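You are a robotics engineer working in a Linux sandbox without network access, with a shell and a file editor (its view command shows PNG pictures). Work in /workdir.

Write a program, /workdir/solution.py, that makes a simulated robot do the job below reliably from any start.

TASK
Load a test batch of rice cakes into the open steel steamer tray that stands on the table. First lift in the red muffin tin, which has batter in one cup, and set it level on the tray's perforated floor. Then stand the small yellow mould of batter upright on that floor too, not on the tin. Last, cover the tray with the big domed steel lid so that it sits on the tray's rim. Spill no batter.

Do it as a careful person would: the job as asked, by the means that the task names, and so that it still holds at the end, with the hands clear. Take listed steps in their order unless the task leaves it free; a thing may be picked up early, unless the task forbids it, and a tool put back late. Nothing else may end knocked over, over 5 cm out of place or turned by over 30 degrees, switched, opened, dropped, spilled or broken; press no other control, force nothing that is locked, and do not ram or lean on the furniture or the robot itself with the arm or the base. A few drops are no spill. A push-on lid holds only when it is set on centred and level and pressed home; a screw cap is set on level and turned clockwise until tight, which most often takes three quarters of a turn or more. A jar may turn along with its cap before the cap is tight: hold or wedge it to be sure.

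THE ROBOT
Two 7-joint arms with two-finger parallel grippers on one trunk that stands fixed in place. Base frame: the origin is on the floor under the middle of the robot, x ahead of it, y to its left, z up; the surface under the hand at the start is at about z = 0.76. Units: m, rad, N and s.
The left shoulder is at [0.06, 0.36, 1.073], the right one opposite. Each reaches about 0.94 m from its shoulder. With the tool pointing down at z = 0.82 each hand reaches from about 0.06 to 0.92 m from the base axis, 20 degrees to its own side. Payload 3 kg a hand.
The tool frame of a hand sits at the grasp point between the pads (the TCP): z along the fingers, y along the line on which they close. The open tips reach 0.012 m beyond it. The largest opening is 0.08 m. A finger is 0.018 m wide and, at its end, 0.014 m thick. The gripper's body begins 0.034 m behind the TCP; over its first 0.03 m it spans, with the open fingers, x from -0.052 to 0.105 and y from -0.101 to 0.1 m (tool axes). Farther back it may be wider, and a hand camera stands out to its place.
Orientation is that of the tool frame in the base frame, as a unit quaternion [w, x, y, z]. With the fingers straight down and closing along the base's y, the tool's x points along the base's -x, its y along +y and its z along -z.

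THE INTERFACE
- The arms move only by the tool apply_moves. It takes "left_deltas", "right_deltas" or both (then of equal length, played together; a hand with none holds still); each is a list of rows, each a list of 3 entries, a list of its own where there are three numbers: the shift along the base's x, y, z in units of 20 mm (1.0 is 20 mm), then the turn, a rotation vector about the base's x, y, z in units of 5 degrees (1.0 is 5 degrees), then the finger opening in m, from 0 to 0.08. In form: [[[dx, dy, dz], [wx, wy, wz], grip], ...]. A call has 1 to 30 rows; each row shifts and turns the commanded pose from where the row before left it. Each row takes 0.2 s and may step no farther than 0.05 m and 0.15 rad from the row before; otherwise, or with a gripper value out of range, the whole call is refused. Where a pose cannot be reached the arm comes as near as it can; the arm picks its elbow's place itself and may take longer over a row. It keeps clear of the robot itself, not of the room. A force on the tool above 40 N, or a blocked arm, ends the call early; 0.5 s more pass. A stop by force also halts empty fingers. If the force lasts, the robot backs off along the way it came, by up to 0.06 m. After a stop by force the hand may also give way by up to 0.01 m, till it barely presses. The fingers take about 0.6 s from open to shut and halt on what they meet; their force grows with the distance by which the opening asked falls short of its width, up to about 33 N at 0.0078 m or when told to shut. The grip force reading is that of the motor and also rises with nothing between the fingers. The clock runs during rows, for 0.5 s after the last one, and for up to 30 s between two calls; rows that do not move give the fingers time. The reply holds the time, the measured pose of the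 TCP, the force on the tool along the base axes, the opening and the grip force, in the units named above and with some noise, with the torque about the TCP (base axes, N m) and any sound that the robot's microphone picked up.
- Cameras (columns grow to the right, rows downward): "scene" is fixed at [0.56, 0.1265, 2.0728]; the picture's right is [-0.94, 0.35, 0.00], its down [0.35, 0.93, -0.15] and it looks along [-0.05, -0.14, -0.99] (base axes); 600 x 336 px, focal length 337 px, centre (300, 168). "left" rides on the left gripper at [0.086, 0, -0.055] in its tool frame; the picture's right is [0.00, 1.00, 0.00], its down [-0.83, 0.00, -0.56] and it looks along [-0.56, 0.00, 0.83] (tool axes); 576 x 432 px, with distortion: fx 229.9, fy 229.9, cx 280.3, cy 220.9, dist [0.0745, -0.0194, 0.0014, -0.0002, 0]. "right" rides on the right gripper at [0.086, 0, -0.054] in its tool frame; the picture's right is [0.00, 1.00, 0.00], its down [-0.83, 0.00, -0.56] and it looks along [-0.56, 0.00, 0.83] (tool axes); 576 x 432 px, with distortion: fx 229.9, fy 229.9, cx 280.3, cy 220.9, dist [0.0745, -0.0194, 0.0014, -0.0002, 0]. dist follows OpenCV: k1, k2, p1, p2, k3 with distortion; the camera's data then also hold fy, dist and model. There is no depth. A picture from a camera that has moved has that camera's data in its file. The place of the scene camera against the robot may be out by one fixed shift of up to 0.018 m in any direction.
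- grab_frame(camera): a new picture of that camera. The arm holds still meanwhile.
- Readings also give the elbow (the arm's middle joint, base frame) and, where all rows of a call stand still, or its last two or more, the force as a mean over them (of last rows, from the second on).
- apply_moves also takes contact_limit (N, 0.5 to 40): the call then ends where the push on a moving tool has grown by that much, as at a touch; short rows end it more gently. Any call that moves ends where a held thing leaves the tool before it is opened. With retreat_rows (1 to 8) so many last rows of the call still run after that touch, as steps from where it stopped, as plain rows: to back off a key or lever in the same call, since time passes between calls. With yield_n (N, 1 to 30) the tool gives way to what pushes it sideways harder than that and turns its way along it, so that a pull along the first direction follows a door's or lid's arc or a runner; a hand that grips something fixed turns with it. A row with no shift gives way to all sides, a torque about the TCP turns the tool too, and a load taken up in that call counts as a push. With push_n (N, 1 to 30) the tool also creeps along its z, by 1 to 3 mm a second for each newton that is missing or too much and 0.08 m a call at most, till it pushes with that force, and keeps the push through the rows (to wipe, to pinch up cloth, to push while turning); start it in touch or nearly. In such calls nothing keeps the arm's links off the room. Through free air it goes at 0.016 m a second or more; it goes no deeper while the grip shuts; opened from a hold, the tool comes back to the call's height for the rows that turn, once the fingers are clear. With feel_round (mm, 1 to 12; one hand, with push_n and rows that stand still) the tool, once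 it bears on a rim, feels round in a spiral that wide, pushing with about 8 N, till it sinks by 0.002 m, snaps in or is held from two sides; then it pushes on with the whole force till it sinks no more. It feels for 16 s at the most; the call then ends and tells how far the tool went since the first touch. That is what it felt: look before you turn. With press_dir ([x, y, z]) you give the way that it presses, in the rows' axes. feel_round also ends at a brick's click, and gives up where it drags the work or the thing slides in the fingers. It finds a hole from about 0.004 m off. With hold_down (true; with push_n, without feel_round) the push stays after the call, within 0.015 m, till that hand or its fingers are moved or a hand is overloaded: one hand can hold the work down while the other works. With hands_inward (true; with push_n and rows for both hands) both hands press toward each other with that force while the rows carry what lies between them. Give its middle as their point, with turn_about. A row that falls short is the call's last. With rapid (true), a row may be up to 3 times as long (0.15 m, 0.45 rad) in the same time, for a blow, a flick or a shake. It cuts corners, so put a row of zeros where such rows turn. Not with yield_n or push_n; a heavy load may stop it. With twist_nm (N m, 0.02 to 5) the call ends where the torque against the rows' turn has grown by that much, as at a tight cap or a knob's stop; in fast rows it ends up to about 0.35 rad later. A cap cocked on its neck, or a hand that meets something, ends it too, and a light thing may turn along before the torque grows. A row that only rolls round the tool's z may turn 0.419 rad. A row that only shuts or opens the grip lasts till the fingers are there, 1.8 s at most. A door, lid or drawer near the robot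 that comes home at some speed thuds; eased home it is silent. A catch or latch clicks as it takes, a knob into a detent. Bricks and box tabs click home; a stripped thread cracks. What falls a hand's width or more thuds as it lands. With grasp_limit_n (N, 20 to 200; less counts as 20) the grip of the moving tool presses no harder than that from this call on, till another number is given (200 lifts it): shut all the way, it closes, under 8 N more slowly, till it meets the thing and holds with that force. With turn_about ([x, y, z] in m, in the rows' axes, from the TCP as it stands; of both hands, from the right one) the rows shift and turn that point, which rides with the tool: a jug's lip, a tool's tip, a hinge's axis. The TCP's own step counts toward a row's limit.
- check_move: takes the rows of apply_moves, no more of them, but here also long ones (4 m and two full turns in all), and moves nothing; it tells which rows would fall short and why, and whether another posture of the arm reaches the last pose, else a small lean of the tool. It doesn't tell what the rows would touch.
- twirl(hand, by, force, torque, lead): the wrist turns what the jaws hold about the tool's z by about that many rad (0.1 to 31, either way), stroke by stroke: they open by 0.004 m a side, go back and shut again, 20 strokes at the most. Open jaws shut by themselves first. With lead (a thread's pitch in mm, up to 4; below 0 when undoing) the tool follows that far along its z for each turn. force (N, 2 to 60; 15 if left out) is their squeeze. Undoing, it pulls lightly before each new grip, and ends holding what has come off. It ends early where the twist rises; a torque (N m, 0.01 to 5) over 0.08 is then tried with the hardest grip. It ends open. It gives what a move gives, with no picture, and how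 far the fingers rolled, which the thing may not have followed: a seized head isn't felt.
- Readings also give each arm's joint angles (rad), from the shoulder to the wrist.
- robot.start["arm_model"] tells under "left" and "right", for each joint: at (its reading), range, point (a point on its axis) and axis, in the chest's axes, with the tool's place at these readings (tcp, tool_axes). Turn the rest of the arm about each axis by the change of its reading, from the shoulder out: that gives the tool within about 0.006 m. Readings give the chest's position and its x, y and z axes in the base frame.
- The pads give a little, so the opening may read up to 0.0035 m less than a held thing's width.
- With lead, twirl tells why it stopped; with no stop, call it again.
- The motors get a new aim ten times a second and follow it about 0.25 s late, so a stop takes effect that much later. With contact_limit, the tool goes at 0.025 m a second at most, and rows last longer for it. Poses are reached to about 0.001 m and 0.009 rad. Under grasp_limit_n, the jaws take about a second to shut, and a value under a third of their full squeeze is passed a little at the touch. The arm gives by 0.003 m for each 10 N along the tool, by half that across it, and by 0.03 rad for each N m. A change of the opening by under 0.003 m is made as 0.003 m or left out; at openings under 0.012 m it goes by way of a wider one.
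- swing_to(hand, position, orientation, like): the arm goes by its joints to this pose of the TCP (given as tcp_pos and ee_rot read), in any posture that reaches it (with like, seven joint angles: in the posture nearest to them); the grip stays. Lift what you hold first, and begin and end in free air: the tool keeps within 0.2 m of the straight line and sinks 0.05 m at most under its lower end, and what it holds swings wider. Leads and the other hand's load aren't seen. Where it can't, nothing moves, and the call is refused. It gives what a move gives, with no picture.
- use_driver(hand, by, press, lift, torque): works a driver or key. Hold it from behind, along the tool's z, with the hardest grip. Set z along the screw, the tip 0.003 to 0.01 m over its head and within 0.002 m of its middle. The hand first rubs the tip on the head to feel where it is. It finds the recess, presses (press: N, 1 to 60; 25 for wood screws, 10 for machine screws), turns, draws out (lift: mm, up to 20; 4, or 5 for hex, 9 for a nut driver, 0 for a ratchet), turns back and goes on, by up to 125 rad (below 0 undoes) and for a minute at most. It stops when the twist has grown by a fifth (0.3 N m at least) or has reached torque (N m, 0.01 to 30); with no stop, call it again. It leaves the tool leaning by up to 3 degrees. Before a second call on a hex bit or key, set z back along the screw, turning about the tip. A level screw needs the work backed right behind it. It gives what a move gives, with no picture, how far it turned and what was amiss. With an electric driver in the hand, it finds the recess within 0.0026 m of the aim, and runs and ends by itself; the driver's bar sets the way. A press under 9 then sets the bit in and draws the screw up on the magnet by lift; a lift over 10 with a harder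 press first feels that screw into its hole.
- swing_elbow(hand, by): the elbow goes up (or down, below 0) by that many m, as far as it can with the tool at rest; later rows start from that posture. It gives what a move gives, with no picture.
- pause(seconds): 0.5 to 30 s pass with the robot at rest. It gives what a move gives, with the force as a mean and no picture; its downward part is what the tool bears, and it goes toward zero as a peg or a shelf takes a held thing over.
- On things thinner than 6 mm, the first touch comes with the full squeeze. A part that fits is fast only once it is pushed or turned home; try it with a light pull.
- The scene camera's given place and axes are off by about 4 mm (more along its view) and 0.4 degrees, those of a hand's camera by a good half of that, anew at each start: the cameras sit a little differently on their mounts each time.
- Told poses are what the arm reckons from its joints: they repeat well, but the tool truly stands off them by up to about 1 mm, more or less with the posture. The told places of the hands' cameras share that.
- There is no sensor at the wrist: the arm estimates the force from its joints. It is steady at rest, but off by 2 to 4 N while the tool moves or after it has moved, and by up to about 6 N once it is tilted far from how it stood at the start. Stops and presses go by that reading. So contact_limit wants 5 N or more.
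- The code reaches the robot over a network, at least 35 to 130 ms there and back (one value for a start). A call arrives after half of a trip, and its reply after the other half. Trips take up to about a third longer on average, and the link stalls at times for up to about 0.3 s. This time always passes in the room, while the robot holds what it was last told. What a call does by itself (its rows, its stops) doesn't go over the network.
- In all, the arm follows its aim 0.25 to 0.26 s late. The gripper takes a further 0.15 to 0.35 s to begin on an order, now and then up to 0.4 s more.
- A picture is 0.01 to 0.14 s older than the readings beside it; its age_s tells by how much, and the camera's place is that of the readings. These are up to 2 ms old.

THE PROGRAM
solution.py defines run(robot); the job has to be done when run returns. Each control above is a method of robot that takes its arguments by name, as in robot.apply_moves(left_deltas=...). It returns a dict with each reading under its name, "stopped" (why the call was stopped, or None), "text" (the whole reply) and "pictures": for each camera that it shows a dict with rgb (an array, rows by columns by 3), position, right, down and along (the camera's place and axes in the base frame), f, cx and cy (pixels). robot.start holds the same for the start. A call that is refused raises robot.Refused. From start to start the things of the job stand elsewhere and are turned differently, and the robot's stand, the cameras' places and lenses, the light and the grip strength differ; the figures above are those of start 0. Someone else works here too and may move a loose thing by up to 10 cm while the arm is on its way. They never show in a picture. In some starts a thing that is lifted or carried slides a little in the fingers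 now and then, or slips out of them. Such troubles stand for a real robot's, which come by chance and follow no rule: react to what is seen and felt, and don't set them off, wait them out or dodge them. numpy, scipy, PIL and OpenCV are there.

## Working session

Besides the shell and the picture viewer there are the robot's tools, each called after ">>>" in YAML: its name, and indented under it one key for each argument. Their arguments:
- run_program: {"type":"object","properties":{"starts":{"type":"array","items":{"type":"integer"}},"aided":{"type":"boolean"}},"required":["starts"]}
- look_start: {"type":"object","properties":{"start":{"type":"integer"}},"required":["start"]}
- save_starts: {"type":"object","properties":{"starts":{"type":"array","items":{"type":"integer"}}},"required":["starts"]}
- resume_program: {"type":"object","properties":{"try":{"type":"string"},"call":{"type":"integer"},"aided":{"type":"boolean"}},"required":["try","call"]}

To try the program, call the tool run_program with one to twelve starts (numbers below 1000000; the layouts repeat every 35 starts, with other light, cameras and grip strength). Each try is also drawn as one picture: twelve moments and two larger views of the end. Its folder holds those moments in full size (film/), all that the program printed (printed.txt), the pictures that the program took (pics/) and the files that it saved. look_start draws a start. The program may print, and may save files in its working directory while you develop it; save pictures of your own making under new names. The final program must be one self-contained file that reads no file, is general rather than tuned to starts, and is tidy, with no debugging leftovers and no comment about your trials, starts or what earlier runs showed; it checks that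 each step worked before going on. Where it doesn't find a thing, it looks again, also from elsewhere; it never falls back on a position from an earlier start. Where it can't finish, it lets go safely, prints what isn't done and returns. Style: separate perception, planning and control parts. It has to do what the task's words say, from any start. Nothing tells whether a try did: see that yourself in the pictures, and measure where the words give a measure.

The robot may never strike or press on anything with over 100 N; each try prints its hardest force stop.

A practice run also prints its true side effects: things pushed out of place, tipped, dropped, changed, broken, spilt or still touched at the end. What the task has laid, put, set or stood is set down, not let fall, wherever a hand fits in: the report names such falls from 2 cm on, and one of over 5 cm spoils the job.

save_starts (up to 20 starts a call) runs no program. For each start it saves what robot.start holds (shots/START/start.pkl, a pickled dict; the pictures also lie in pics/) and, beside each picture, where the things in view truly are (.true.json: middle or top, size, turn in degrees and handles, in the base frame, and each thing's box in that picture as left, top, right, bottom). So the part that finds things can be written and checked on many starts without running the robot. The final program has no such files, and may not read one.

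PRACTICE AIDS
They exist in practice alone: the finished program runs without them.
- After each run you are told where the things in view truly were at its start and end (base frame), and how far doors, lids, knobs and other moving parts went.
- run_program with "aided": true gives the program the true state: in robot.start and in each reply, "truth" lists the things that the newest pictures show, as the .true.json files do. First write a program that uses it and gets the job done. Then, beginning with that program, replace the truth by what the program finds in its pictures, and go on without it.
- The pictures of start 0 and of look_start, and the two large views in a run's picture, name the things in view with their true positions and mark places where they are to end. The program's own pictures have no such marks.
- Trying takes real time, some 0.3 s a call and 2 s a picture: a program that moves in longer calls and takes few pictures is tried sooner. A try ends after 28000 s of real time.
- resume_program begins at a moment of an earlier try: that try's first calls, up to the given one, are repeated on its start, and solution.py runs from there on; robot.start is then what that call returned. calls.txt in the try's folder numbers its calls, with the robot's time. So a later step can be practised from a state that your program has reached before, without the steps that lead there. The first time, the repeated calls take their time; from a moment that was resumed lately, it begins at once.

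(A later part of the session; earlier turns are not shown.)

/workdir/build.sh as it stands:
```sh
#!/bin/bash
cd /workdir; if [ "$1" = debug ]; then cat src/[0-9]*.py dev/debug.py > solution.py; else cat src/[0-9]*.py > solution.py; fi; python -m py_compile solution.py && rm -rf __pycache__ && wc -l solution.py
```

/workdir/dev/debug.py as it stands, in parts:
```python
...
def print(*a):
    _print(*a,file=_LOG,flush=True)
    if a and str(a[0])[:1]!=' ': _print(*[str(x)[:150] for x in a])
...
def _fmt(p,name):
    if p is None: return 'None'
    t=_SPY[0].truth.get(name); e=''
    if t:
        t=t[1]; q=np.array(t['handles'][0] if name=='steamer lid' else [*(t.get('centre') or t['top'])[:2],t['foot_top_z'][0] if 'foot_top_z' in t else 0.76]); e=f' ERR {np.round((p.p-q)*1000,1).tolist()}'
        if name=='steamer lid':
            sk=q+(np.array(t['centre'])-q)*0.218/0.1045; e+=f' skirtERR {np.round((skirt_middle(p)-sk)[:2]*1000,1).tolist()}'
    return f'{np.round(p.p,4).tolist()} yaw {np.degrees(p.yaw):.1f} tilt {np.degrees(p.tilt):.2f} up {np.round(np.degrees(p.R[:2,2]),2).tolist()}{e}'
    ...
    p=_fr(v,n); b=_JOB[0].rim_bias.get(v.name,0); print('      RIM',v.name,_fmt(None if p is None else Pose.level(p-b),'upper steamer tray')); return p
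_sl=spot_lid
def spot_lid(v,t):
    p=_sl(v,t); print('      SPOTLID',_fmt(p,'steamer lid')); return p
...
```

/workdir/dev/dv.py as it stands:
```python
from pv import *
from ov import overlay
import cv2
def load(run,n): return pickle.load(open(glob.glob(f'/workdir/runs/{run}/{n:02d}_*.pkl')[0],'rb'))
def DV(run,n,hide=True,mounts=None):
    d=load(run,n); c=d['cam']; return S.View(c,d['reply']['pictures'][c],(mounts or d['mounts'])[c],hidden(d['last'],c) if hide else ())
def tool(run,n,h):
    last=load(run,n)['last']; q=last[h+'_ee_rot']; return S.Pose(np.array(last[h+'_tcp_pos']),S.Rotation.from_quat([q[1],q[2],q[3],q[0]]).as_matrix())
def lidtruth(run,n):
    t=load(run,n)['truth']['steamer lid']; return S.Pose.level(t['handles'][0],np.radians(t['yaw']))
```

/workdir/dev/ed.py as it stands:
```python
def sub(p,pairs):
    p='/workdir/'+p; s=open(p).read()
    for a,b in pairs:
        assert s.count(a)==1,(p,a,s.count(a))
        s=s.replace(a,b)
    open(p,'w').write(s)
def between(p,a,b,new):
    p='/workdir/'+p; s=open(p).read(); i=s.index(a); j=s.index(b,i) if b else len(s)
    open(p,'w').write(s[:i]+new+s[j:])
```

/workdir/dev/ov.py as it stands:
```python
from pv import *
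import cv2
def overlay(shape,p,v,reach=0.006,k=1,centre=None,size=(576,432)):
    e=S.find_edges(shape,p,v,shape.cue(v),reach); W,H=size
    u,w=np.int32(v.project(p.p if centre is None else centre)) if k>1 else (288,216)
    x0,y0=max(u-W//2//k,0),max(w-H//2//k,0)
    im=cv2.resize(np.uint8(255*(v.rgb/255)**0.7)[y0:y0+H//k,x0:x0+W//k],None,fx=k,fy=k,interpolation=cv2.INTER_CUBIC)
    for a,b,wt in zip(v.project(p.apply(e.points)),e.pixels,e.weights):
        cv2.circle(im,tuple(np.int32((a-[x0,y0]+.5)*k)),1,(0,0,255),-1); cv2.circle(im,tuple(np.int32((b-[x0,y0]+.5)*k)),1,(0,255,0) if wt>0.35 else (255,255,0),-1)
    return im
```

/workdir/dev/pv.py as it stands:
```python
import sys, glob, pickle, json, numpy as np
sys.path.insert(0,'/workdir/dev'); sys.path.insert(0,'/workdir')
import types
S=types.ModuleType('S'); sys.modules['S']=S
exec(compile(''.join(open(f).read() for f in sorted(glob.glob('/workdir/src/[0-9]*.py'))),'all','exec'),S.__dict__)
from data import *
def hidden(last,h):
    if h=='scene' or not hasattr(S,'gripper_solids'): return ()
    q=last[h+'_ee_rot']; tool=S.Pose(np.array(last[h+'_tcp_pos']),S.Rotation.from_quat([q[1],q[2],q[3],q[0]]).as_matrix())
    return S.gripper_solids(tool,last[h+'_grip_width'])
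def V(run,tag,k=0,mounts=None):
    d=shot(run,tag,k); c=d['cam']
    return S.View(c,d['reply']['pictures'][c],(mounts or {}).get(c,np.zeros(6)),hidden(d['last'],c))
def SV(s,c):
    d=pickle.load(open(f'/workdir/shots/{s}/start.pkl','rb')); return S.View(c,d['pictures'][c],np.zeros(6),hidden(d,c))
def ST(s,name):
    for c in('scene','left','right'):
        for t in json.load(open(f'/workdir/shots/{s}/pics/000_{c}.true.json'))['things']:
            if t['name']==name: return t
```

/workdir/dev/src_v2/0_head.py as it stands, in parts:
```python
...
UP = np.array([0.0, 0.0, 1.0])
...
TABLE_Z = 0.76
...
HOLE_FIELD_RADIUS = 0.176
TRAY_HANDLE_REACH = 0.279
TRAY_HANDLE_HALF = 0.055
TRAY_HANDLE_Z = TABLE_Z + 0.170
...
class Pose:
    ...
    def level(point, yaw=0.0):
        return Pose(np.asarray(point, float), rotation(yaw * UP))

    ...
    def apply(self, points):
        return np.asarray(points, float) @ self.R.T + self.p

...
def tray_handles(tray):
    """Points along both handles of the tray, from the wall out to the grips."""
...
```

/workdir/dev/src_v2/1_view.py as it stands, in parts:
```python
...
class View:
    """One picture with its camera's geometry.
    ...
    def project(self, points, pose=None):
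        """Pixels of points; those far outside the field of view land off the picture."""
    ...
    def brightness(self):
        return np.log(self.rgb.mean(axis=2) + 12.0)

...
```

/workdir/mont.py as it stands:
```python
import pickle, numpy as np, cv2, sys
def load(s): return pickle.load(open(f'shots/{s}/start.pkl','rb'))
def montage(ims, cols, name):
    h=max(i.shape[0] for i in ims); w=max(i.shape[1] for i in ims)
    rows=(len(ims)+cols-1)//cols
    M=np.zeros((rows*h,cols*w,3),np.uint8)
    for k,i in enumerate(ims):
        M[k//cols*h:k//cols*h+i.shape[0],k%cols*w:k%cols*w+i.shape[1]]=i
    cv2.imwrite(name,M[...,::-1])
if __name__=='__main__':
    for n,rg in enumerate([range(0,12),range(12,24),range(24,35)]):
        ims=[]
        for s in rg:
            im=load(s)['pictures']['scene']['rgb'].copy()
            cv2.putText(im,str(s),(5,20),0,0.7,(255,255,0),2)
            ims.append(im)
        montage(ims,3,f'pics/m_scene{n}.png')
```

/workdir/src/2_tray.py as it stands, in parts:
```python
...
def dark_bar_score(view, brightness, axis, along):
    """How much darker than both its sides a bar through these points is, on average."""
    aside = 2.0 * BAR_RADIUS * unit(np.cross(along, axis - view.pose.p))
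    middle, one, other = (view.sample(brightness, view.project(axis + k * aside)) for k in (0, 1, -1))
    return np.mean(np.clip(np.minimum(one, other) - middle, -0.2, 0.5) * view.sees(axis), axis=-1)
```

```bash
cd /workdir/dev; sed -n '/^RIM_DOUBT/,$p' ../src/2_tray.py; cat > e11.py <<'E'
from dv import *
from mont import montage
ims=[]
for run in ['020_start7','019_start3']:
    fs=sorted(glob.glob(f'/workdir/runs/{run}/*.pkl')); ds=[]
    for f in fs:
        d=pickle.load(open(f,'rb')); c=d['cam']
        if f.endswith('_survey.pkl'):
            if np.any(d['mounts'][c]): tray=S.Pose(*d['tray']); m=d['mounts']
            else: ds.append(d)
    for d in ds:
        c=d['cam']; v=S.View(c,d['reply']['pictures'][c],m[c],hidden(d['last'],c))
        im=cv2.resize(v.rgb.astype(np.uint8),None,fx=1.0,fy=1.0)
        for p in v.project(S.tray_handles(tray)): cv2.circle(im,(int(round(p[0])),int(round(p[1]))),1,(0,255,0),-1)
        ims.append(im)
montage(ims,4,'/workdir/pics/handles.png')
E
python e11.py
```

```text
RIM_DOUBT = 0.016
FLOOR_DOUBT = 0.005


def find_rim(view, near):
    """The middle of the tray's rim, if that is in view within 0.13 m of near; farther off it has to show better."""
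    grid = Grid(RIM_Z, 0.002, near, RIM_RADIUS + 0.14)
    edges, seen = view.from_above(view.edges(), grid)
    inner, rim, outer = (grid.ring_mean(edges * seen, RIM_RADIUS + offset - 0.004, RIM_RADIUS + offset + 0.004)
                         for offset in (-0.013, -0.003, 0.007))
    score = cv2.GaussianBlur(rim - (inner + outer) / 2, (0, 0), 0.7)
    distance = level_distance(grid.points, near)
    cells = grid.peaks(score * np.where(distance < RIM_DOUBT, 1.6, distance < 0.13), 0.14, 0.02)
    return at_height(grid.refine(score, cells)[0], TABLE_Z) if len(cells) else None


def find_moved_tray(view, tray, rim_bias):
    """The tray's new pose, or None unless it is seen to have been moved.

    The rim shows however full the tray is, but its reflections make it a rough
    measure; the floor is taken instead where enough of it shows.
    """
    rim = find_rim(view, tray.p + rim_bias)
    if rim is None:
        return None
    found, doubt = Pose(rim - rim_bias, tray.R), RIM_DOUBT
    floor = find_tray(view)
    if floor is not None and len(floor.holes) >= 25 and level_distance(floor.pose.p, found.p) < RIM_DOUBT:
        least_turn = wrap(6 * (floor.pose.yaw - tray.yaw)) / 6
        found, doubt = Pose.level(floor.pose.p, tray.yaw + least_turn), FLOOR_DOUBT
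    return found if level_distance(found.p, tray.p) > doubt else None


def turn_to_handles(tray, views):
    """Of the poses that fit the lattice, the one whose x points at a black handle."""
    grip = np.linspace([TRAY_HANDLE_REACH, -0.035, 0], [TRAY_HANDLE_REACH, 0.035, 0], 9)
    grips = np.vstack([grip, -grip]) + (TRAY_HANDLE_Z - TABLE_Z) * UP
    brightness = [view.brightness() for view in views]
    options = [Pose.level(tray.p, tray.yaw + turn) for turn in np.radians([0, 60, 120])]
    return max(options, key=lambda option: sum(
        dark_bar_score(view, image, option.apply(grips), option.R[:, 1]) for view, image in zip(views, brightness)))


def dark_bar_score(view, brightness, axis, along):
    """How much darker than both its sides a bar through these points is, on average."""
    aside = 2.0 * BAR_RADIUS * unit(np.cross(along, axis - view.pose.p))
    middle, one, other = (view.sample(brightness, view.project(axis + k * aside)) for k in (0, 1, -1))
    return np.mean(np.clip(np.minimum(one, other) - middle, -0.2, 0.5) * view.sees(axis), axis=-1)
```

View /workdir/pics/handles.png

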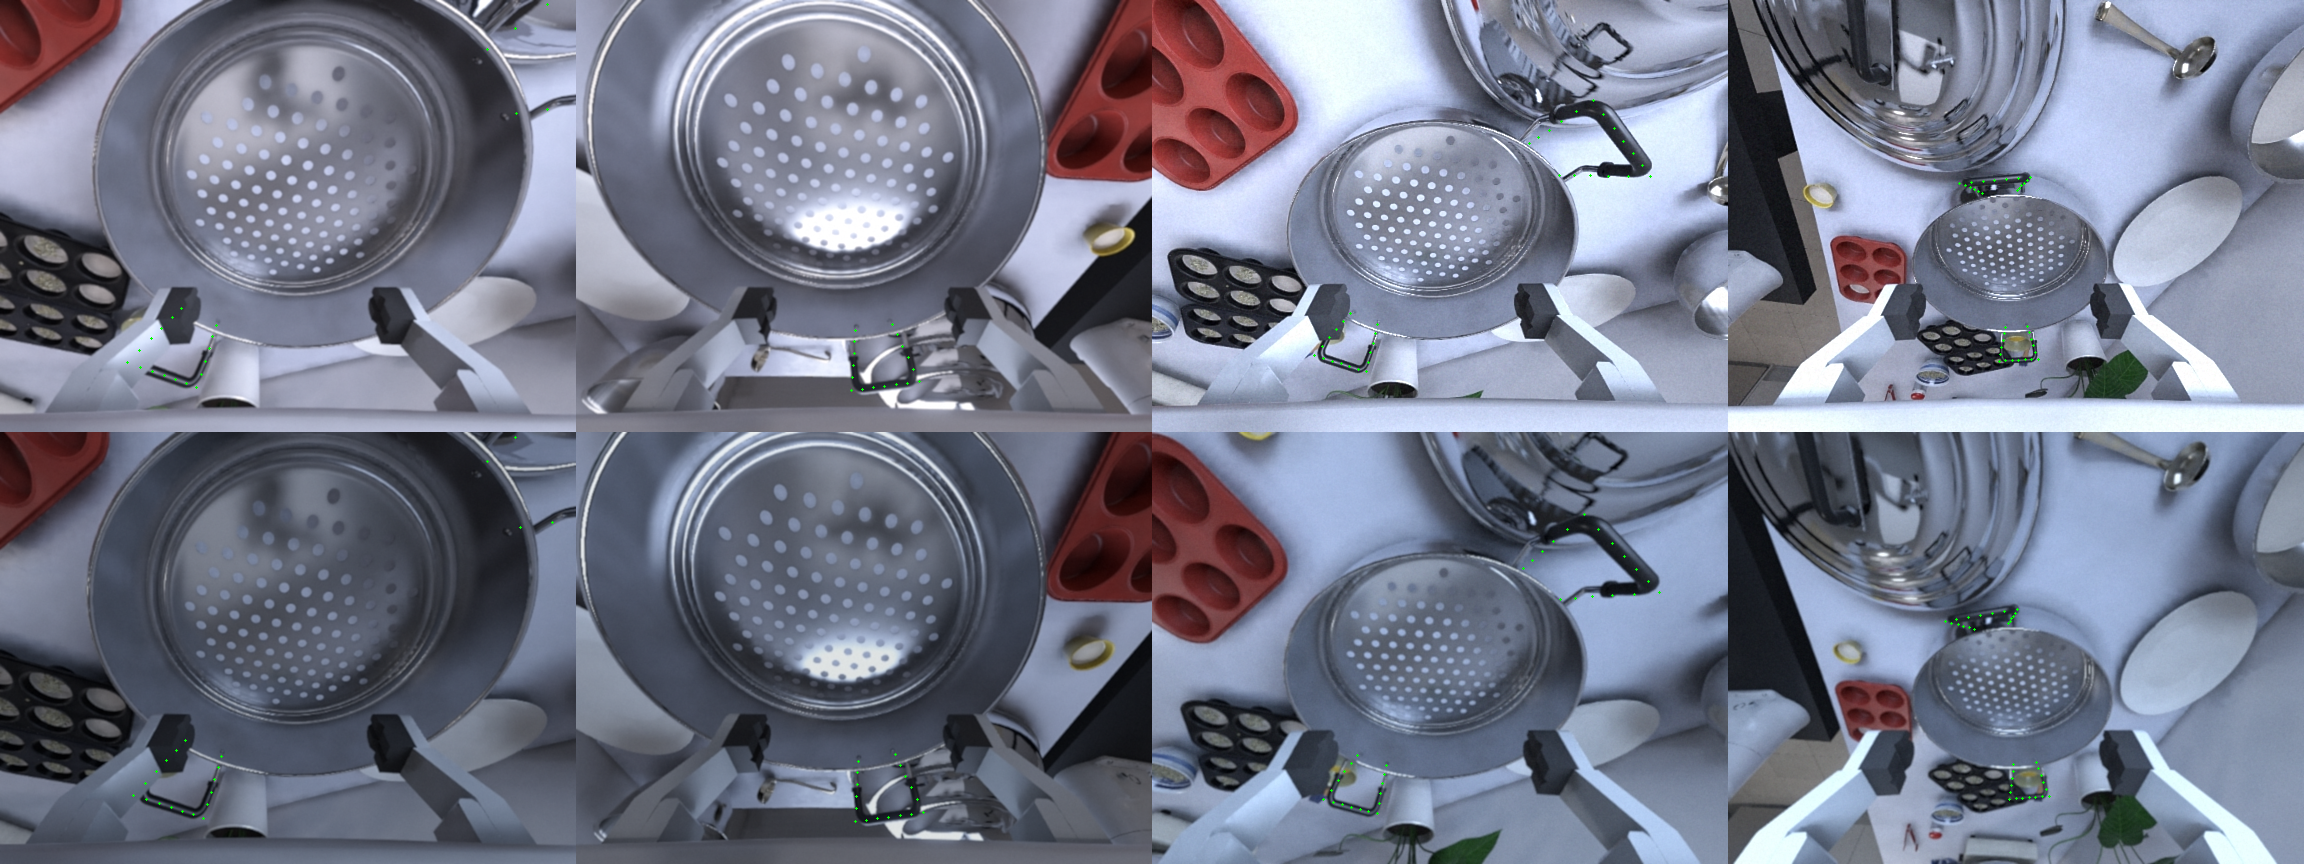

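```bash
cd /workdir/dev; cat > e12.py <<'E'
from dv import *
DATA=[]
for run in sorted(f for r in('019','020','022') for f in glob.glob(f'/workdir/runs/{r}_*')):
    ds=[]
    for f in sorted(glob.glob(run+'/*_survey.pkl')):
        d=pickle.load(open(f,'rb')); c=d['cam']
        if np.any(d['mounts'][c]): tray=S.Pose(*d['tray']); m=d['mounts']
        else: ds.append(d)
    cal=[S.View(d['cam'],d['reply']['pictures'][d['cam']],m[d['cam']],hidden(d['last'],d['cam'])) for d in ds]
    raw=[S.View(d['cam'],d['reply']['pictures'][d['cam']],np.zeros(6),hidden(d['last'],d['cam'])) for d in ds]
    DATA.append((run[-12:],tray,cal,raw,[v.brightness() for v in cal]))
def grips(r,z):
    g=np.linspace([r,-0.035,z],[r,0.035,z],9); return np.vstack([g,g*[-1,-1,1]])
def score(tray,vs,br,r,z,t=0):
    o=S.Pose.level(tray.p,tray.yaw+t); return [S.dark_bar_score(v,b,o.apply(grips(r,z)),o.R[:,1]) for v,b in zip(vs,br)]
rs=np.arange(0.270,0.296,0.002); zs=np.arange(0.158,0.190,0.003)
M=np.array([[np.mean([sum(score(t,c,b,r,z)) for _,t,c,_,b in DATA]) for z in zs] for r in rs])
print('     ',np.round(zs,3)); 
for r,row in zip(rs,M): print(round(r,3),np.round(row,2))
i,j=np.unravel_index(M.argmax(),M.shape); r,z=rs[i],zs[j]; print(r,z)
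for n,t,c,raw,b in DATA:
    def tol(vs,turn): return sum(np.max([score(t,vs,b,r,z+dz,turn) for dz in(-0.005,0,0.005)],axis=0))
    print(n,'cal',np.round([sum(score(t,c,b,r,z,k)) for k in np.radians([0,60,120])],2),'raw',np.round([sum(score(t,raw,b,r,z,k)) for k in np.radians([0,60,120])],2),'rawtol',np.round([tol(raw,k) for k in np.radians([0,60,120])],2))
E
python e12.py
```

```text
      [0.158 0.161 0.164 0.167 0.17  0.173 0.176 0.179 0.182 0.185 0.188]
0.27 [-0.28 -0.29 -0.31  0.09  0.57  0.48  0.48  0.37  0.01  0.01  0.05]
0.272 [-0.33 -0.28 -0.11  0.39  0.48  0.33  0.6   0.49  0.11  0.1   0.02]
0.274 [-0.38 -0.35 -0.03  0.71  0.79  0.5   0.56  0.26  0.1   0.15  0.05]
0.276 [-0.26 -0.16  0.28  0.85  0.78  0.68  0.58  0.05  0.03  0.08  0.03]
0.278 [-0.11 -0.07  0.48  0.78  0.64  0.72  0.58  0.09  0.03 -0.04 -0.08]
0.28 [-0.01  0.1   0.69  0.73  0.51  0.65  0.41  0.07  0.07 -0.04 -0.11]
0.282 [-0.11  0.3   0.86  0.72  0.51  0.46  0.07  0.06  0.11 -0.13 -0.21]
0.284 [-0.12  0.34  0.77  0.68  0.6   0.48 -0.09 -0.21 -0.16 -0.2  -0.2 ]
0.286 [-0.11  0.53  0.64  0.43  0.5   0.21 -0.24 -0.23 -0.26 -0.26 -0.2 ]
0.288 [-0.04  0.49  0.39  0.19  0.27 -0.06 -0.12 -0.14 -0.28 -0.3  -0.23]
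0.29 [ 0.03  0.49  0.35  0.26  0.2  -0.27 -0.26 -0.13 -0.18 -0.25 -0.22]
0.292 [ 0.22  0.5   0.34  0.34  0.12 -0.3  -0.27 -0.3  -0.27 -0.13 -0.09]
0.294 [ 0.34  0.4   0.27  0.38  0.01 -0.27 -0.23 -0.3  -0.33 -0.28 -0.1 ]
0.28200000000000003 0.164
/019_start10 cal [ 1.05 -0.05  0.1 ] raw [0.56 0.01 0.16] rawtol [0.86 0.15 0.21]
/019_start11 cal [ 0.67 -0.12  0.15] raw [ 0.55 -0.12 -0.08] rawtol [0.72 0.11 0.08]
/019_start19 cal [0.88 0.1  0.14] raw [0.77 0.09 0.13] rawtol [0.77 0.12 0.16]
/019_start23 cal [0.87 0.11 0.12] raw [0.84 0.06 0.18] rawtol [0.88 0.12 0.22]
/019_start24 cal [ 0.87 -0.13  0.1 ] raw [ 0.55 -0.11  0.  ] rawtol [ 0.9  -0.04  0.09]
/019_start27 cal [ 1.03  0.14 -0.21] raw [ 0.35  0.13 -0.02] rawtol [0.77 0.22 0.08]
/019_start28 cal [0.74 0.08 0.17] raw [0.52 0.12 0.11] rawtol [0.52 0.13 0.15]
s/019_start3 cal [0.64 0.13 0.02] raw [ 0.44 -0.03  0.12] rawtol [0.61 0.15 0.16]
/019_start31 cal [0.91 0.03 0.12] raw [ 0.58 -0.04  0.18] rawtol [0.86 0.14 0.2 ]
s/019_start4 cal [0.81 0.11 0.17] raw [ 0.69  0.   -0.04] rawtol [0.8  0.15 0.15]
s/019_start7 cal [0.94 0.09 0.15] raw [0.64 0.14 0.15] rawtol [0.9  0.15 0.18]
s/019_start8 cal [ 0.83 -0.09  0.18] raw [ 0.59 -0.04  0.07] rawtol [0.97 0.15 0.11]
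/020_start27 cal [ 0.99  0.13 -0.21] raw [ 0.4   0.14 -0.05] rawtol [1.   0.2  0.08]
s/020_start7 cal [0.88 0.11 0.15] raw [0.49 0.12 0.15] rawtol [0.77 0.17 0.19]
22_start1050 cal [0.72 0.08 0.17] raw [0.7  0.05 0.04] rawtol [0.79 0.18 0.1 ]
22_start1206 cal [ 0.92 -0.01  0.14] raw [ 0.81 -0.06  0.11] rawtol [0.86 0.02 0.13]
```

```bash
cd /workdir/dev; cat > x4.py <<'E'
from ed import *
sub('src/0_head.py',[('TRAY_HANDLE_REACH = 0.279','TRAY_HANDLE_REACH = 0.282')])
between('src/2_tray.py','    grips = np.vstack([grip, -grip])','def dark_bar_score','''    heights = TRAY_HANDLE_Z - TABLE_Z - np.array([0.0, 0.005, 0.01])
    grips = np.vstack([grip, -grip]) + heights[:, None, None] * UP
    options = [Pose.level(tray.p, tray.yaw + turn) for turn in np.radians([0, 60, 120])]
    return max(options, key=lambda option: sum(
        dark_bar_score(view, view.brightness(), option.apply(grips), option.R[:, 1]).max() for view in views))


''')
sub('dev/debug.py',[("_sl=spot_lid\n","""_fm=find_moved_tray
def find_moved_tray(v,t,b):
    p=_fm(v,t,b)
    if p is not None: print('While watching: MOVED',_fmt(p,'upper steamer tray'))
    return p
_th=turn_to_handles
def turn_to_handles(t,vs):
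    p=_th(t,vs); print('      HANDLES',round(np.degrees(p.yaw))); return p
_sl=spot_lid
""")])
E
python x4.py; cd ..; ./build.sh debug
```

```text
1493 solution.py
```

>>> run_program:
  starts: [22,26,29,30,32,33,34,49]
  aided: true

```text
start 22: the program ran to its end; ended at 170 s after 100 calls; force stops 0; side effects: none; picture: runs/023_start22/film.png
truly, at the start (base frame, m): spare muffin tin middle [0.36, -0.28, 0.776], turned 0.0 degrees; upper steamer tray top [0.72, -0.1, 0.763], turned -70.0 degrees; puto mould middle [0.316, -0.035, 0.775], turned 176.0 degrees; steamer lid middle [0.47, 0.3, 0.874], turned -90.0 degrees; rim of the upper steamer tray top [0.72, -0.1, 0.866], turned -78.0 degrees; upper steamer tray middle [0.72, -0.1, 0.85], turned -70.0 degrees
truly, at the end (base frame, m): steamer lid middle [0.72, -0.101, 0.984], turned -35.0 degrees; anthurium leaf middle [0.912, -0.454, 1.012], turned to 0.1 degrees (shut -25.0, open 35.0); anthurium flower middle [0.976, -0.507, 1.108], turned to 0.0 degrees (shut -25.0, open 35.0); part-topped muffin tin middle [0.64, -0.552, 0.776], turned 127.0 degrees
truly, parts that move: anthurium leaf turns from -25 (shut) to 35 (open) degrees: 0 at the start, 0 to 0.1 on the way, 0.1 at the end; anthurium leaf turns from -25 (shut) to 35 (open) degrees: 0.1 at the start, 0.1 to 0.1 on the way, 0.1 at the end; anthurium leaf turns from -25 (shut) to 35 (open) degrees: 0 at the start, 0 to 0 on the way, 0 at the end; anthurium leaf turns from -25 (shut) to 35 (open) degrees: 0 at the start, 0 to 0 on the way, 0 at the end; anthurium flower turns from -25 (shut) to 35 (open) degrees: -0 at the start, -0 to -0 on the way, -0 at the end; anthurium leaf turns from -25 (shut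) to 35 (open) degrees: 0.1 at the start, 0.1 to 0.1 on the way, 0.1 at the end; anthurium leaf turns from -25 (shut) to 35 (open) degrees: 0.1 at the start, 0.1 to 0.1 on the way, 0.1 at the end; anthurium flower turns from -25 (shut) to 35 (open) degrees: 0 at the start, 0 to 0 on the way, 0 at the end
Done: the tin and the mould stand in the tray, and the lid sits on its rim.

start 26: the program ran to its end; ended at 203 s after 123 calls; force stops 0; side effects: none; picture: runs/023_start26/film.png
truly, at the start (base frame, m): spare muffin tin middle [0.36, -0.28, 0.776], turned 0.0 degrees; upper steamer tray top [0.72, -0.1, 0.763], turned -70.0 degrees; puto mould middle [0.283, -0.082, 0.775], turned -47.0 degrees; steamer lid middle [0.47, 0.3, 0.874], turned -90.0 degrees; rim of the upper steamer tray top [0.72, -0.1, 0.866], turned -78.0 degrees
truly, at the end (base frame, m): steamer lid middle [0.721, -0.101, 0.984], turned -35.0 degrees; anthurium leaf middle [0.912, -0.453, 1.012], turned to 0.1 degrees (shut -25.0, open 35.0); anthurium flower middle [0.976, -0.507, 1.108], turned to 0.0 degrees (shut -25.0, open 35.0); part-topped muffin tin middle [0.64, -0.552, 0.776], turned 127.0 degrees
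truly, parts that move: anthurium leaf turns from -25 (shut) to 35 (open) degrees: 0 at the start, 0 to 0.1 on the way, 0.1 at the end; anthurium leaf turns from -25 (shut) to 35 (open) degrees: 0.1 at the start, 0.1 to 0.1 on the way, 0.1 at the end; anthurium leaf turns from -25 (shut) to 35 (open) degrees: 0 at the start, 0 to 0 on the way, 0 at the end; anthurium leaf turns from -25 (shut) to 35 (open) degrees: 0 at the start, 0 to 0 on the way, 0 at the end; anthurium flower turns from -25 (shut) to 35 (open) degrees: -0 at the start, -0 to -0 on the way, -0 at the end; anthurium leaf turns from -25 (shut) to 35 (open) degrees: 0.1 at the start, 0.1 to 0.1 on the way, 0.1 at the end; anthurium leaf turns from -25 (shut) to 35 (open) degrees: 0.1 at the start, 0.1 to 0.1 on the way, 0.1 at the end; anthurium flower turns from -25 (shut) to 35 (open) degrees: 0 at the start, 0 to 0 on the way, 0 at the end
While covering the tray with the lid: it slipped out of the fingers.
Done: the tin and the mould stand in the tray, and the lid sits on its rim.

start 29: the program ran to its end; ended at 170 s after 97 calls; force stops 0; side effects: none; picture: runs/023_start29/film.png
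truly, at the start (base frame, m): spare muffin tin middle [0.36, -0.23, 0.776], turned 0.0 degrees; upper steamer tray top [0.72, -0.05, 0.763], turned -70.0 degrees; puto mould middle [0.304, 0.047, 0.775], turned 2.0 degrees; steamer lid middle [0.47, 0.35, 0.874], turned -90.0 degrees; rim of the upper steamer tray top [0.72, -0.05, 0.866], turned -78.0 degrees; anthurium leaf middle [0.912, -0.404, 1.012], turned to 0.1 degrees (shut -25.0, open 35.0); upper steamer tray middle [0.72, -0.05, 0.85], turned -70.0 degrees
truly, at the end (base frame, m): steamer lid middle [0.721, -0.051, 0.984], turned -32.0 degrees; anthurium leaf middle [0.912, -0.404, 1.012], turned to 0.1 degrees (shut -25.0, open 35.0); anthurium flower middle [0.976, -0.457, 1.108], turned to 0.0 degrees (shut -25.0, open 35.0); anthurium flower middle [1.035, -0.328, 1.143], turned to -0.0 degrees (shut -25.0, open 35.0); anthurium leaf middle [0.94, -0.473, 0.93], turned to 0.1 degrees (shut -25.0, open 35.0); part-topped muffin tin middle [0.64, -0.502, 0.776], turned 127.0 degrees
truly, parts that move: anthurium leaf turns from -25 (shut) to 35 (open) degrees: 0.1 at the start, 0 to 0.1 on the way, 0 at the end; anthurium leaf turns from -25 (shut) to 35 (open) degrees: 0.1 at the start, 0.1 to 0.1 on the way, 0.1 at the end; anthurium leaf turns from -25 (shut) to 35 (open) degrees: 0 at the start, 0 to 0 on the way, 0 at the end; anthurium leaf turns from -25 (shut) to 35 (open) degrees: 0 at the start, 0 to 0 on the way, 0 at the end; anthurium flower turns from -25 (shut) to 35 (open) degrees: -0 at the start, -0 to -0 on the way, -0 at the end; anthurium leaf turns from -25 (shut) to 35 (open) degrees: 0.1 at the start, 0.1 to 0.1 on the way, 0.1 at the end; anthurium leaf turns from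 -25 (shut) to 35 (open) degrees: 0.1 at the start, 0.1 to 0.1 on the way, 0.1 at the end; anthurium flower turns from -25 (shut) to 35 (open) degrees: 0 at the start, 0 to 0 on the way, 0 at the end
Done: the tin and the mould stand in the tray, and the lid sits on its rim.

start 30: the program ran to its end; ended at 168 s after 100 calls; force stops 0; side effects: none; picture: runs/023_start30/film.png
truly, at the start (base frame, m): spare muffin tin middle [0.41, -0.23, 0.776], turned 0.0 degrees; upper steamer tray top [0.77, -0.05, 0.763], turned -70.0 degrees; puto mould middle [0.317, 0.021, 0.775], turned 155.0 degrees; steamer lid middle [0.52, 0.35, 0.874], turned -90.0 degrees; rim of the upper steamer tray top [0.77, -0.05, 0.866], turned -78.0 degrees; anthurium leaf middle [0.962, -0.404, 1.012], turned to 0.1 degrees (shut -25.0, open 35.0)
truly, at the end (base frame, m): steamer lid middle [0.771, -0.051, 0.984], turned -30.0 degrees; anthurium leaf middle [0.962, -0.404, 1.012], turned to 0.1 degrees (shut -25.0, open 35.0); anthurium flower middle [1.026, -0.457, 1.108], turned to 0.0 degrees (shut -25.0, open 35.0); anthurium flower middle [1.085, -0.328, 1.143], turned to -0.0 degrees (shut -25.0, open 35.0); part-topped muffin tin middle [0.69, -0.502, 0.776], turned 127.0 degrees; anthurium leaf middle [0.99, -0.473, 0.93], turned to 0.1 degrees (shut -25.0, open 35.0)
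truly, parts that move: anthurium leaf turns from -25 (shut) to 35 (open) degrees: 0.1 at the start, 0.1 to 0.1 on the way, 0.1 at the end; anthurium leaf turns from -25 (shut) to 35 (open) degrees: 0.1 at the start, 0.1 to 0.1 on the way, 0.1 at the end; anthurium leaf turns from -25 (shut) to 35 (open) degrees: 0 at the start, 0 to 0 on the way, 0 at the end; anthurium leaf turns from -25 (shut) to 35 (open) degrees: 0 at the start, 0 to 0 on the way, 0 at the end; anthurium flower turns from -25 (shut) to 35 (open) degrees: -0 at the start, -0 to -0 on the way, -0 at the end; anthurium leaf turns from -25 (shut) to 35 (open) degrees: 0.1 at the start, 0.1 to 0.1 on the way, 0.1 at the end; anthurium leaf turns from -25 (shut) to 35 (open) degrees: 0.1 at the start, 0.1 to 0.1 on the way, 0.1 at the end; anthurium flower turns from -25 (shut) to 35 (open) degrees: 0 at the start, 0 to 0 on the way, 0 at the end
Done: the tin and the mould stand in the tray, and the lid sits on its rim.

start 32: the program ran to its end; ended at 163 s after 101 calls; force stops 0; side effects: none; picture: runs/023_start32/film.png
truly, at the start (base frame, m): spare muffin tin middle [0.36, -0.23, 0.776], turned 0.0 degrees; upper steamer tray top [0.72, -0.05, 0.763], turned -70.0 degrees; puto mould middle [0.258, 0.041, 0.775], turned 125.0 degrees; steamer lid middle [0.47, 0.35, 0.874], turned -90.0 degrees; rim of the upper steamer tray top [0.72, -0.05, 0.866], turned -78.0 degrees; upper steamer tray middle [0.72, -0.05, 0.85], turned -70.0 degrees
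truly, at the end (base frame, m): steamer lid middle [0.72, -0.051, 0.984], turned -32.0 degrees; anthurium leaf middle [0.912, -0.404, 1.012], turned to 0.1 degrees (shut -25.0, open 35.0); anthurium flower middle [0.976, -0.457, 1.108], turned to 0.0 degrees (shut -25.0, open 35.0); anthurium flower middle [1.035, -0.328, 1.143], turned to -0.0 degrees (shut -25.0, open 35.0); anthurium leaf middle [0.94, -0.473, 0.93], turned to 0.1 degrees (shut -25.0, open 35.0); part-topped muffin tin middle [0.64, -0.502, 0.776], turned 127.0 degrees
truly, parts that move: anthurium leaf turns from -25 (shut) to 35 (open) degrees: 0 at the start, 0 to 0 on the way, 0 at the end; anthurium leaf turns from -25 (shut) to 35 (open) degrees: 0 at the start, 0 to 0 on the way, 0 at the end; anthurium leaf turns from -25 (shut) to 35 (open) degrees: 0.1 at the start, 0.1 to 0.1 on the way, 0.1 at the end; anthurium leaf turns from -25 (shut) to 35 (open) degrees: 0 at the start, 0 to 0 on the way, 0 at the end; anthurium flower turns from -25 (shut) to 35 (open) degrees: -0 at the start, -0 to -0 on the way, -0 at the end; anthurium leaf turns from -25 (shut) to 35 (open) degrees: 0.1 at the start, 0.1 to 0.1 on the way, 0.1 at the end; anthurium leaf turns from -25 (shut) to 35 (open) degrees: 0.1 at the start, 0.1 to 0.1 on the way, 0.1 at the end; anthurium flower turns from -25 (shut) to 35 (open) degrees: 0 at the start, 0 to 0 on the way, 0 at the end
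Done: the tin and the mould stand in the tray, and the lid sits on its rim.

start 33: the program ran to its end; ended at 398 s after 223 calls; force stops 0; side effects: steamer lid was dropped, not set down; picture: runs/023_start33/film.png
truly, at the start (base frame, m): spare muffin tin middle [0.36, -0.23, 0.776], turned 0.0 degrees; upper steamer tray top [0.72, -0.05, 0.763], turned -70.0 degrees; puto mould middle [0.308, -0.01, 0.775], turned 131.0 degrees; steamer lid middle [0.47, 0.35, 0.874], turned -90.0 degrees; rim of the upper steamer tray top [0.72, -0.05, 0.866], turned -78.0 degrees
truly, at the end (base frame, m): steamer lid middle [0.722, -0.052, 0.984], turned -32.0 degrees; anthurium leaf middle [0.912, -0.404, 1.012], turned to 0.1 degrees (shut -25.0, open 35.0); anthurium flower middle [0.976, -0.457, 1.108], turned to 0.0 degrees (shut -25.0, open 35.0); anthurium flower middle [1.035, -0.328, 1.143], turned to -0.0 degrees (shut -25.0, open 35.0); part-topped muffin tin middle [0.64, -0.502, 0.776], turned 127.0 degrees; anthurium leaf middle [0.94, -0.473, 0.93], turned to 0.1 degrees (shut -25.0, open 35.0)
truly, parts that move: anthurium leaf turns from -25 (shut) to 35 (open) degrees: 0 at the start, 0 to 0.1 on the way, 0.1 at the end; anthurium leaf turns from -25 (shut) to 35 (open) degrees: 0 at the start, 0 to 0 on the way, 0 at the end; anthurium leaf turns from -25 (shut) to 35 (open) degrees: 0.1 at the start, 0.1 to 0.1 on the way, 0.1 at the end; anthurium leaf turns from -25 (shut) to 35 (open) degrees: 0 at the start, 0 to 0 on the way, 0 at the end; anthurium flower turns from -25 (shut) to 35 (open) degrees: -0 at the start, -0 to -0 on the way, -0 at the end; anthurium leaf turns from -25 (shut) to 35 (open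) degrees: 0.1 at the start, 0.1 to 0.1 on the way, 0.1 at the end; anthurium leaf turns from -25 (shut) to 35 (open) degrees: 0.1 at the start, 0.1 to 0.1 on the way, 0.1 at the end; anthurium flower turns from -25 (shut) to 35 (open) degrees: 0 at the start, 0 to 0 on the way, 0 at the end
While covering the tray with the lid: it slipped out of the fingers.
While covering the tray with the lid: the left arm fell short.
While covering the tray with the lid: the left arm fell short.
While covering the tray with the lid: the left arm fell short.
While covering the tray with the lid: the left arm fell short.
While covering the tray with the lid: the left arm fell short.
While covering the tray with the lid: the left arm fell short.
While covering the tray with the lid: the left arm fell short.
Not done: covering the tray with the lid.

start 34: the program ran to its end; ended at 165 s after 97 calls; force stops 0; side effects: none; picture: runs/023_start34/film.png
truly, at the start (base frame, m): spare muffin tin middle [0.41, -0.23, 0.776], turned 0.0 degrees; upper steamer tray top [0.77, -0.05, 0.763], turned -70.0 degrees; puto mould middle [0.365, -0.045, 0.775], turned 68.0 degrees; steamer lid middle [0.52, 0.35, 0.874], turned -90.0 degrees; rim of the upper steamer tray top [0.77, -0.05, 0.866], turned -78.0 degrees
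truly, at the end (base frame, m): steamer lid middle [0.771, -0.05, 0.984], turned -30.0 degrees; anthurium leaf middle [0.962, -0.403, 1.012], turned to 0.1 degrees (shut -25.0, open 35.0); anthurium flower middle [1.026, -0.457, 1.108], turned to 0.0 degrees (shut -25.0, open 35.0); anthurium flower middle [1.085, -0.328, 1.143], turned to -0.0 degrees (shut -25.0, open 35.0); part-topped muffin tin middle [0.69, -0.502, 0.776], turned 127.0 degrees; anthurium leaf middle [0.99, -0.473, 0.93], turned to 0.1 degrees (shut -25.0, open 35.0)
truly, parts that move: anthurium leaf turns from -25 (shut) to 35 (open) degrees: 0 at the start, 0 to 0 on the way, 0 at the end; anthurium leaf turns from -25 (shut) to 35 (open) degrees: 0 at the start, 0 to 0 on the way, 0 at the end; anthurium leaf turns from -25 (shut) to 35 (open) degrees: 0.1 at the start, 0.1 to 0.1 on the way, 0.1 at the end; anthurium leaf turns from -25 (shut) to 35 (open) degrees: 0 at the start, 0 to 0 on the way, 0 at the end; anthurium flower turns from -25 (shut) to 35 (open) degrees: -0 at the start, -0 to -0 on the way, -0 at the end; anthurium leaf turns from -25 (shut) to 35 (open) degrees: 0.1 at the start, 0.1 to 0.1 on the way, 0.1 at the end; anthurium leaf turns from -25 (shut) to 35 (open) degrees: 0.1 at the start, 0.1 to 0.1 on the way, 0.1 at the end; anthurium flower turns from -25 (shut) to 35 (open) degrees: 0 at the start, 0 to 0 on the way, 0 at the end
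Done: the tin and the mould stand in the tray, and the lid sits on its rim.

start 49: the program ran to its end; ended at 162 s after 100 calls; force stops 0; side effects: none; picture: runs/023_start49/film.png
truly, at the start (base frame, m): spare muffin tin middle [0.36, -0.23, 0.776], turned 0.0 degrees; upper steamer tray top [0.72, -0.05, 0.763], turned -70.0 degrees; puto mould middle [0.314, 0.066, 0.775], turned -171.0 degrees; steamer lid middle [0.47, 0.35, 0.874], turned -90.0 degrees; rim of the upper steamer tray top [0.72, -0.05, 0.866], turned -78.0 degrees; anthurium leaf middle [0.912, -0.404, 1.012], turned to 0.1 degrees (shut -25.0, open 35.0); upper steamer tray middle [0.72, -0.05, 0.85], turned -70.0 degrees; anthurium flower middle [1.035, -0.328, 1.143], turned to -0.0 degrees (shut -25.0, open 35.0); anthurium leaf middle [1.021, -0.255, 0.998], turned to 0.0 degrees (shut -25.0, open 35.0); anthurium flower middle [0.976, -0.457, 1.108], turned to 0.0 degrees (shut -25.0, open 35.0)
truly, at the end (base frame, m): steamer lid middle [0.72, -0.05, 0.984], turned -32.0 degrees; anthurium leaf middle [0.912, -0.404, 1.012], turned to 0.1 degrees (shut -25.0, open 35.0); anthurium flower middle [0.976, -0.457, 1.108], turned to 0.0 degrees (shut -25.0, open 35.0); anthurium flower middle [1.035, -0.328, 1.143], turned to -0.0 degrees (shut -25.0, open 35.0); anthurium leaf middle [0.94, -0.473, 0.93], turned to 0.1 degrees (shut -25.0, open 35.0); part-topped muffin tin middle [0.64, -0.502, 0.776], turned 127.0 degrees
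truly, parts that move: anthurium leaf turns from -25 (shut) to 35 (open) degrees: 0.1 at the start, 0.1 to 0.1 on the way, 0.1 at the end; anthurium flower turns from -25 (shut) to 35 (open) degrees: -0 at the start, -0 to -0 on the way, -0 at the end; anthurium leaf turns from -25 (shut) to 35 (open) degrees: 0 at the start, 0 to 0 on the way, 0 at the end; anthurium flower turns from -25 (shut) to 35 (open) degrees: 0 at the start, 0 to 0 on the way, 0 at the end; anthurium leaf turns from -25 (shut) to 35 (open) degrees: 0 at the start, 0 to 0 on the way, 0 at the end; anthurium leaf turns from -25 (shut) to 35 (open) degrees: 0 at the start, 0 to 0 on the way, 0 at the end; anthurium leaf turns from -25 (shut) to 35 (open) degrees: 0.1 at the start, 0.1 to 0.1 on the way, 0.1 at the end; anthurium leaf turns from -25 (shut) to 35 (open) degrees: 0.1 at the start, 0.1 to 0.1 on the way, 0.1 at the end
Done: the tin and the mould stand in the tray, and the lid sits on its rim.
```

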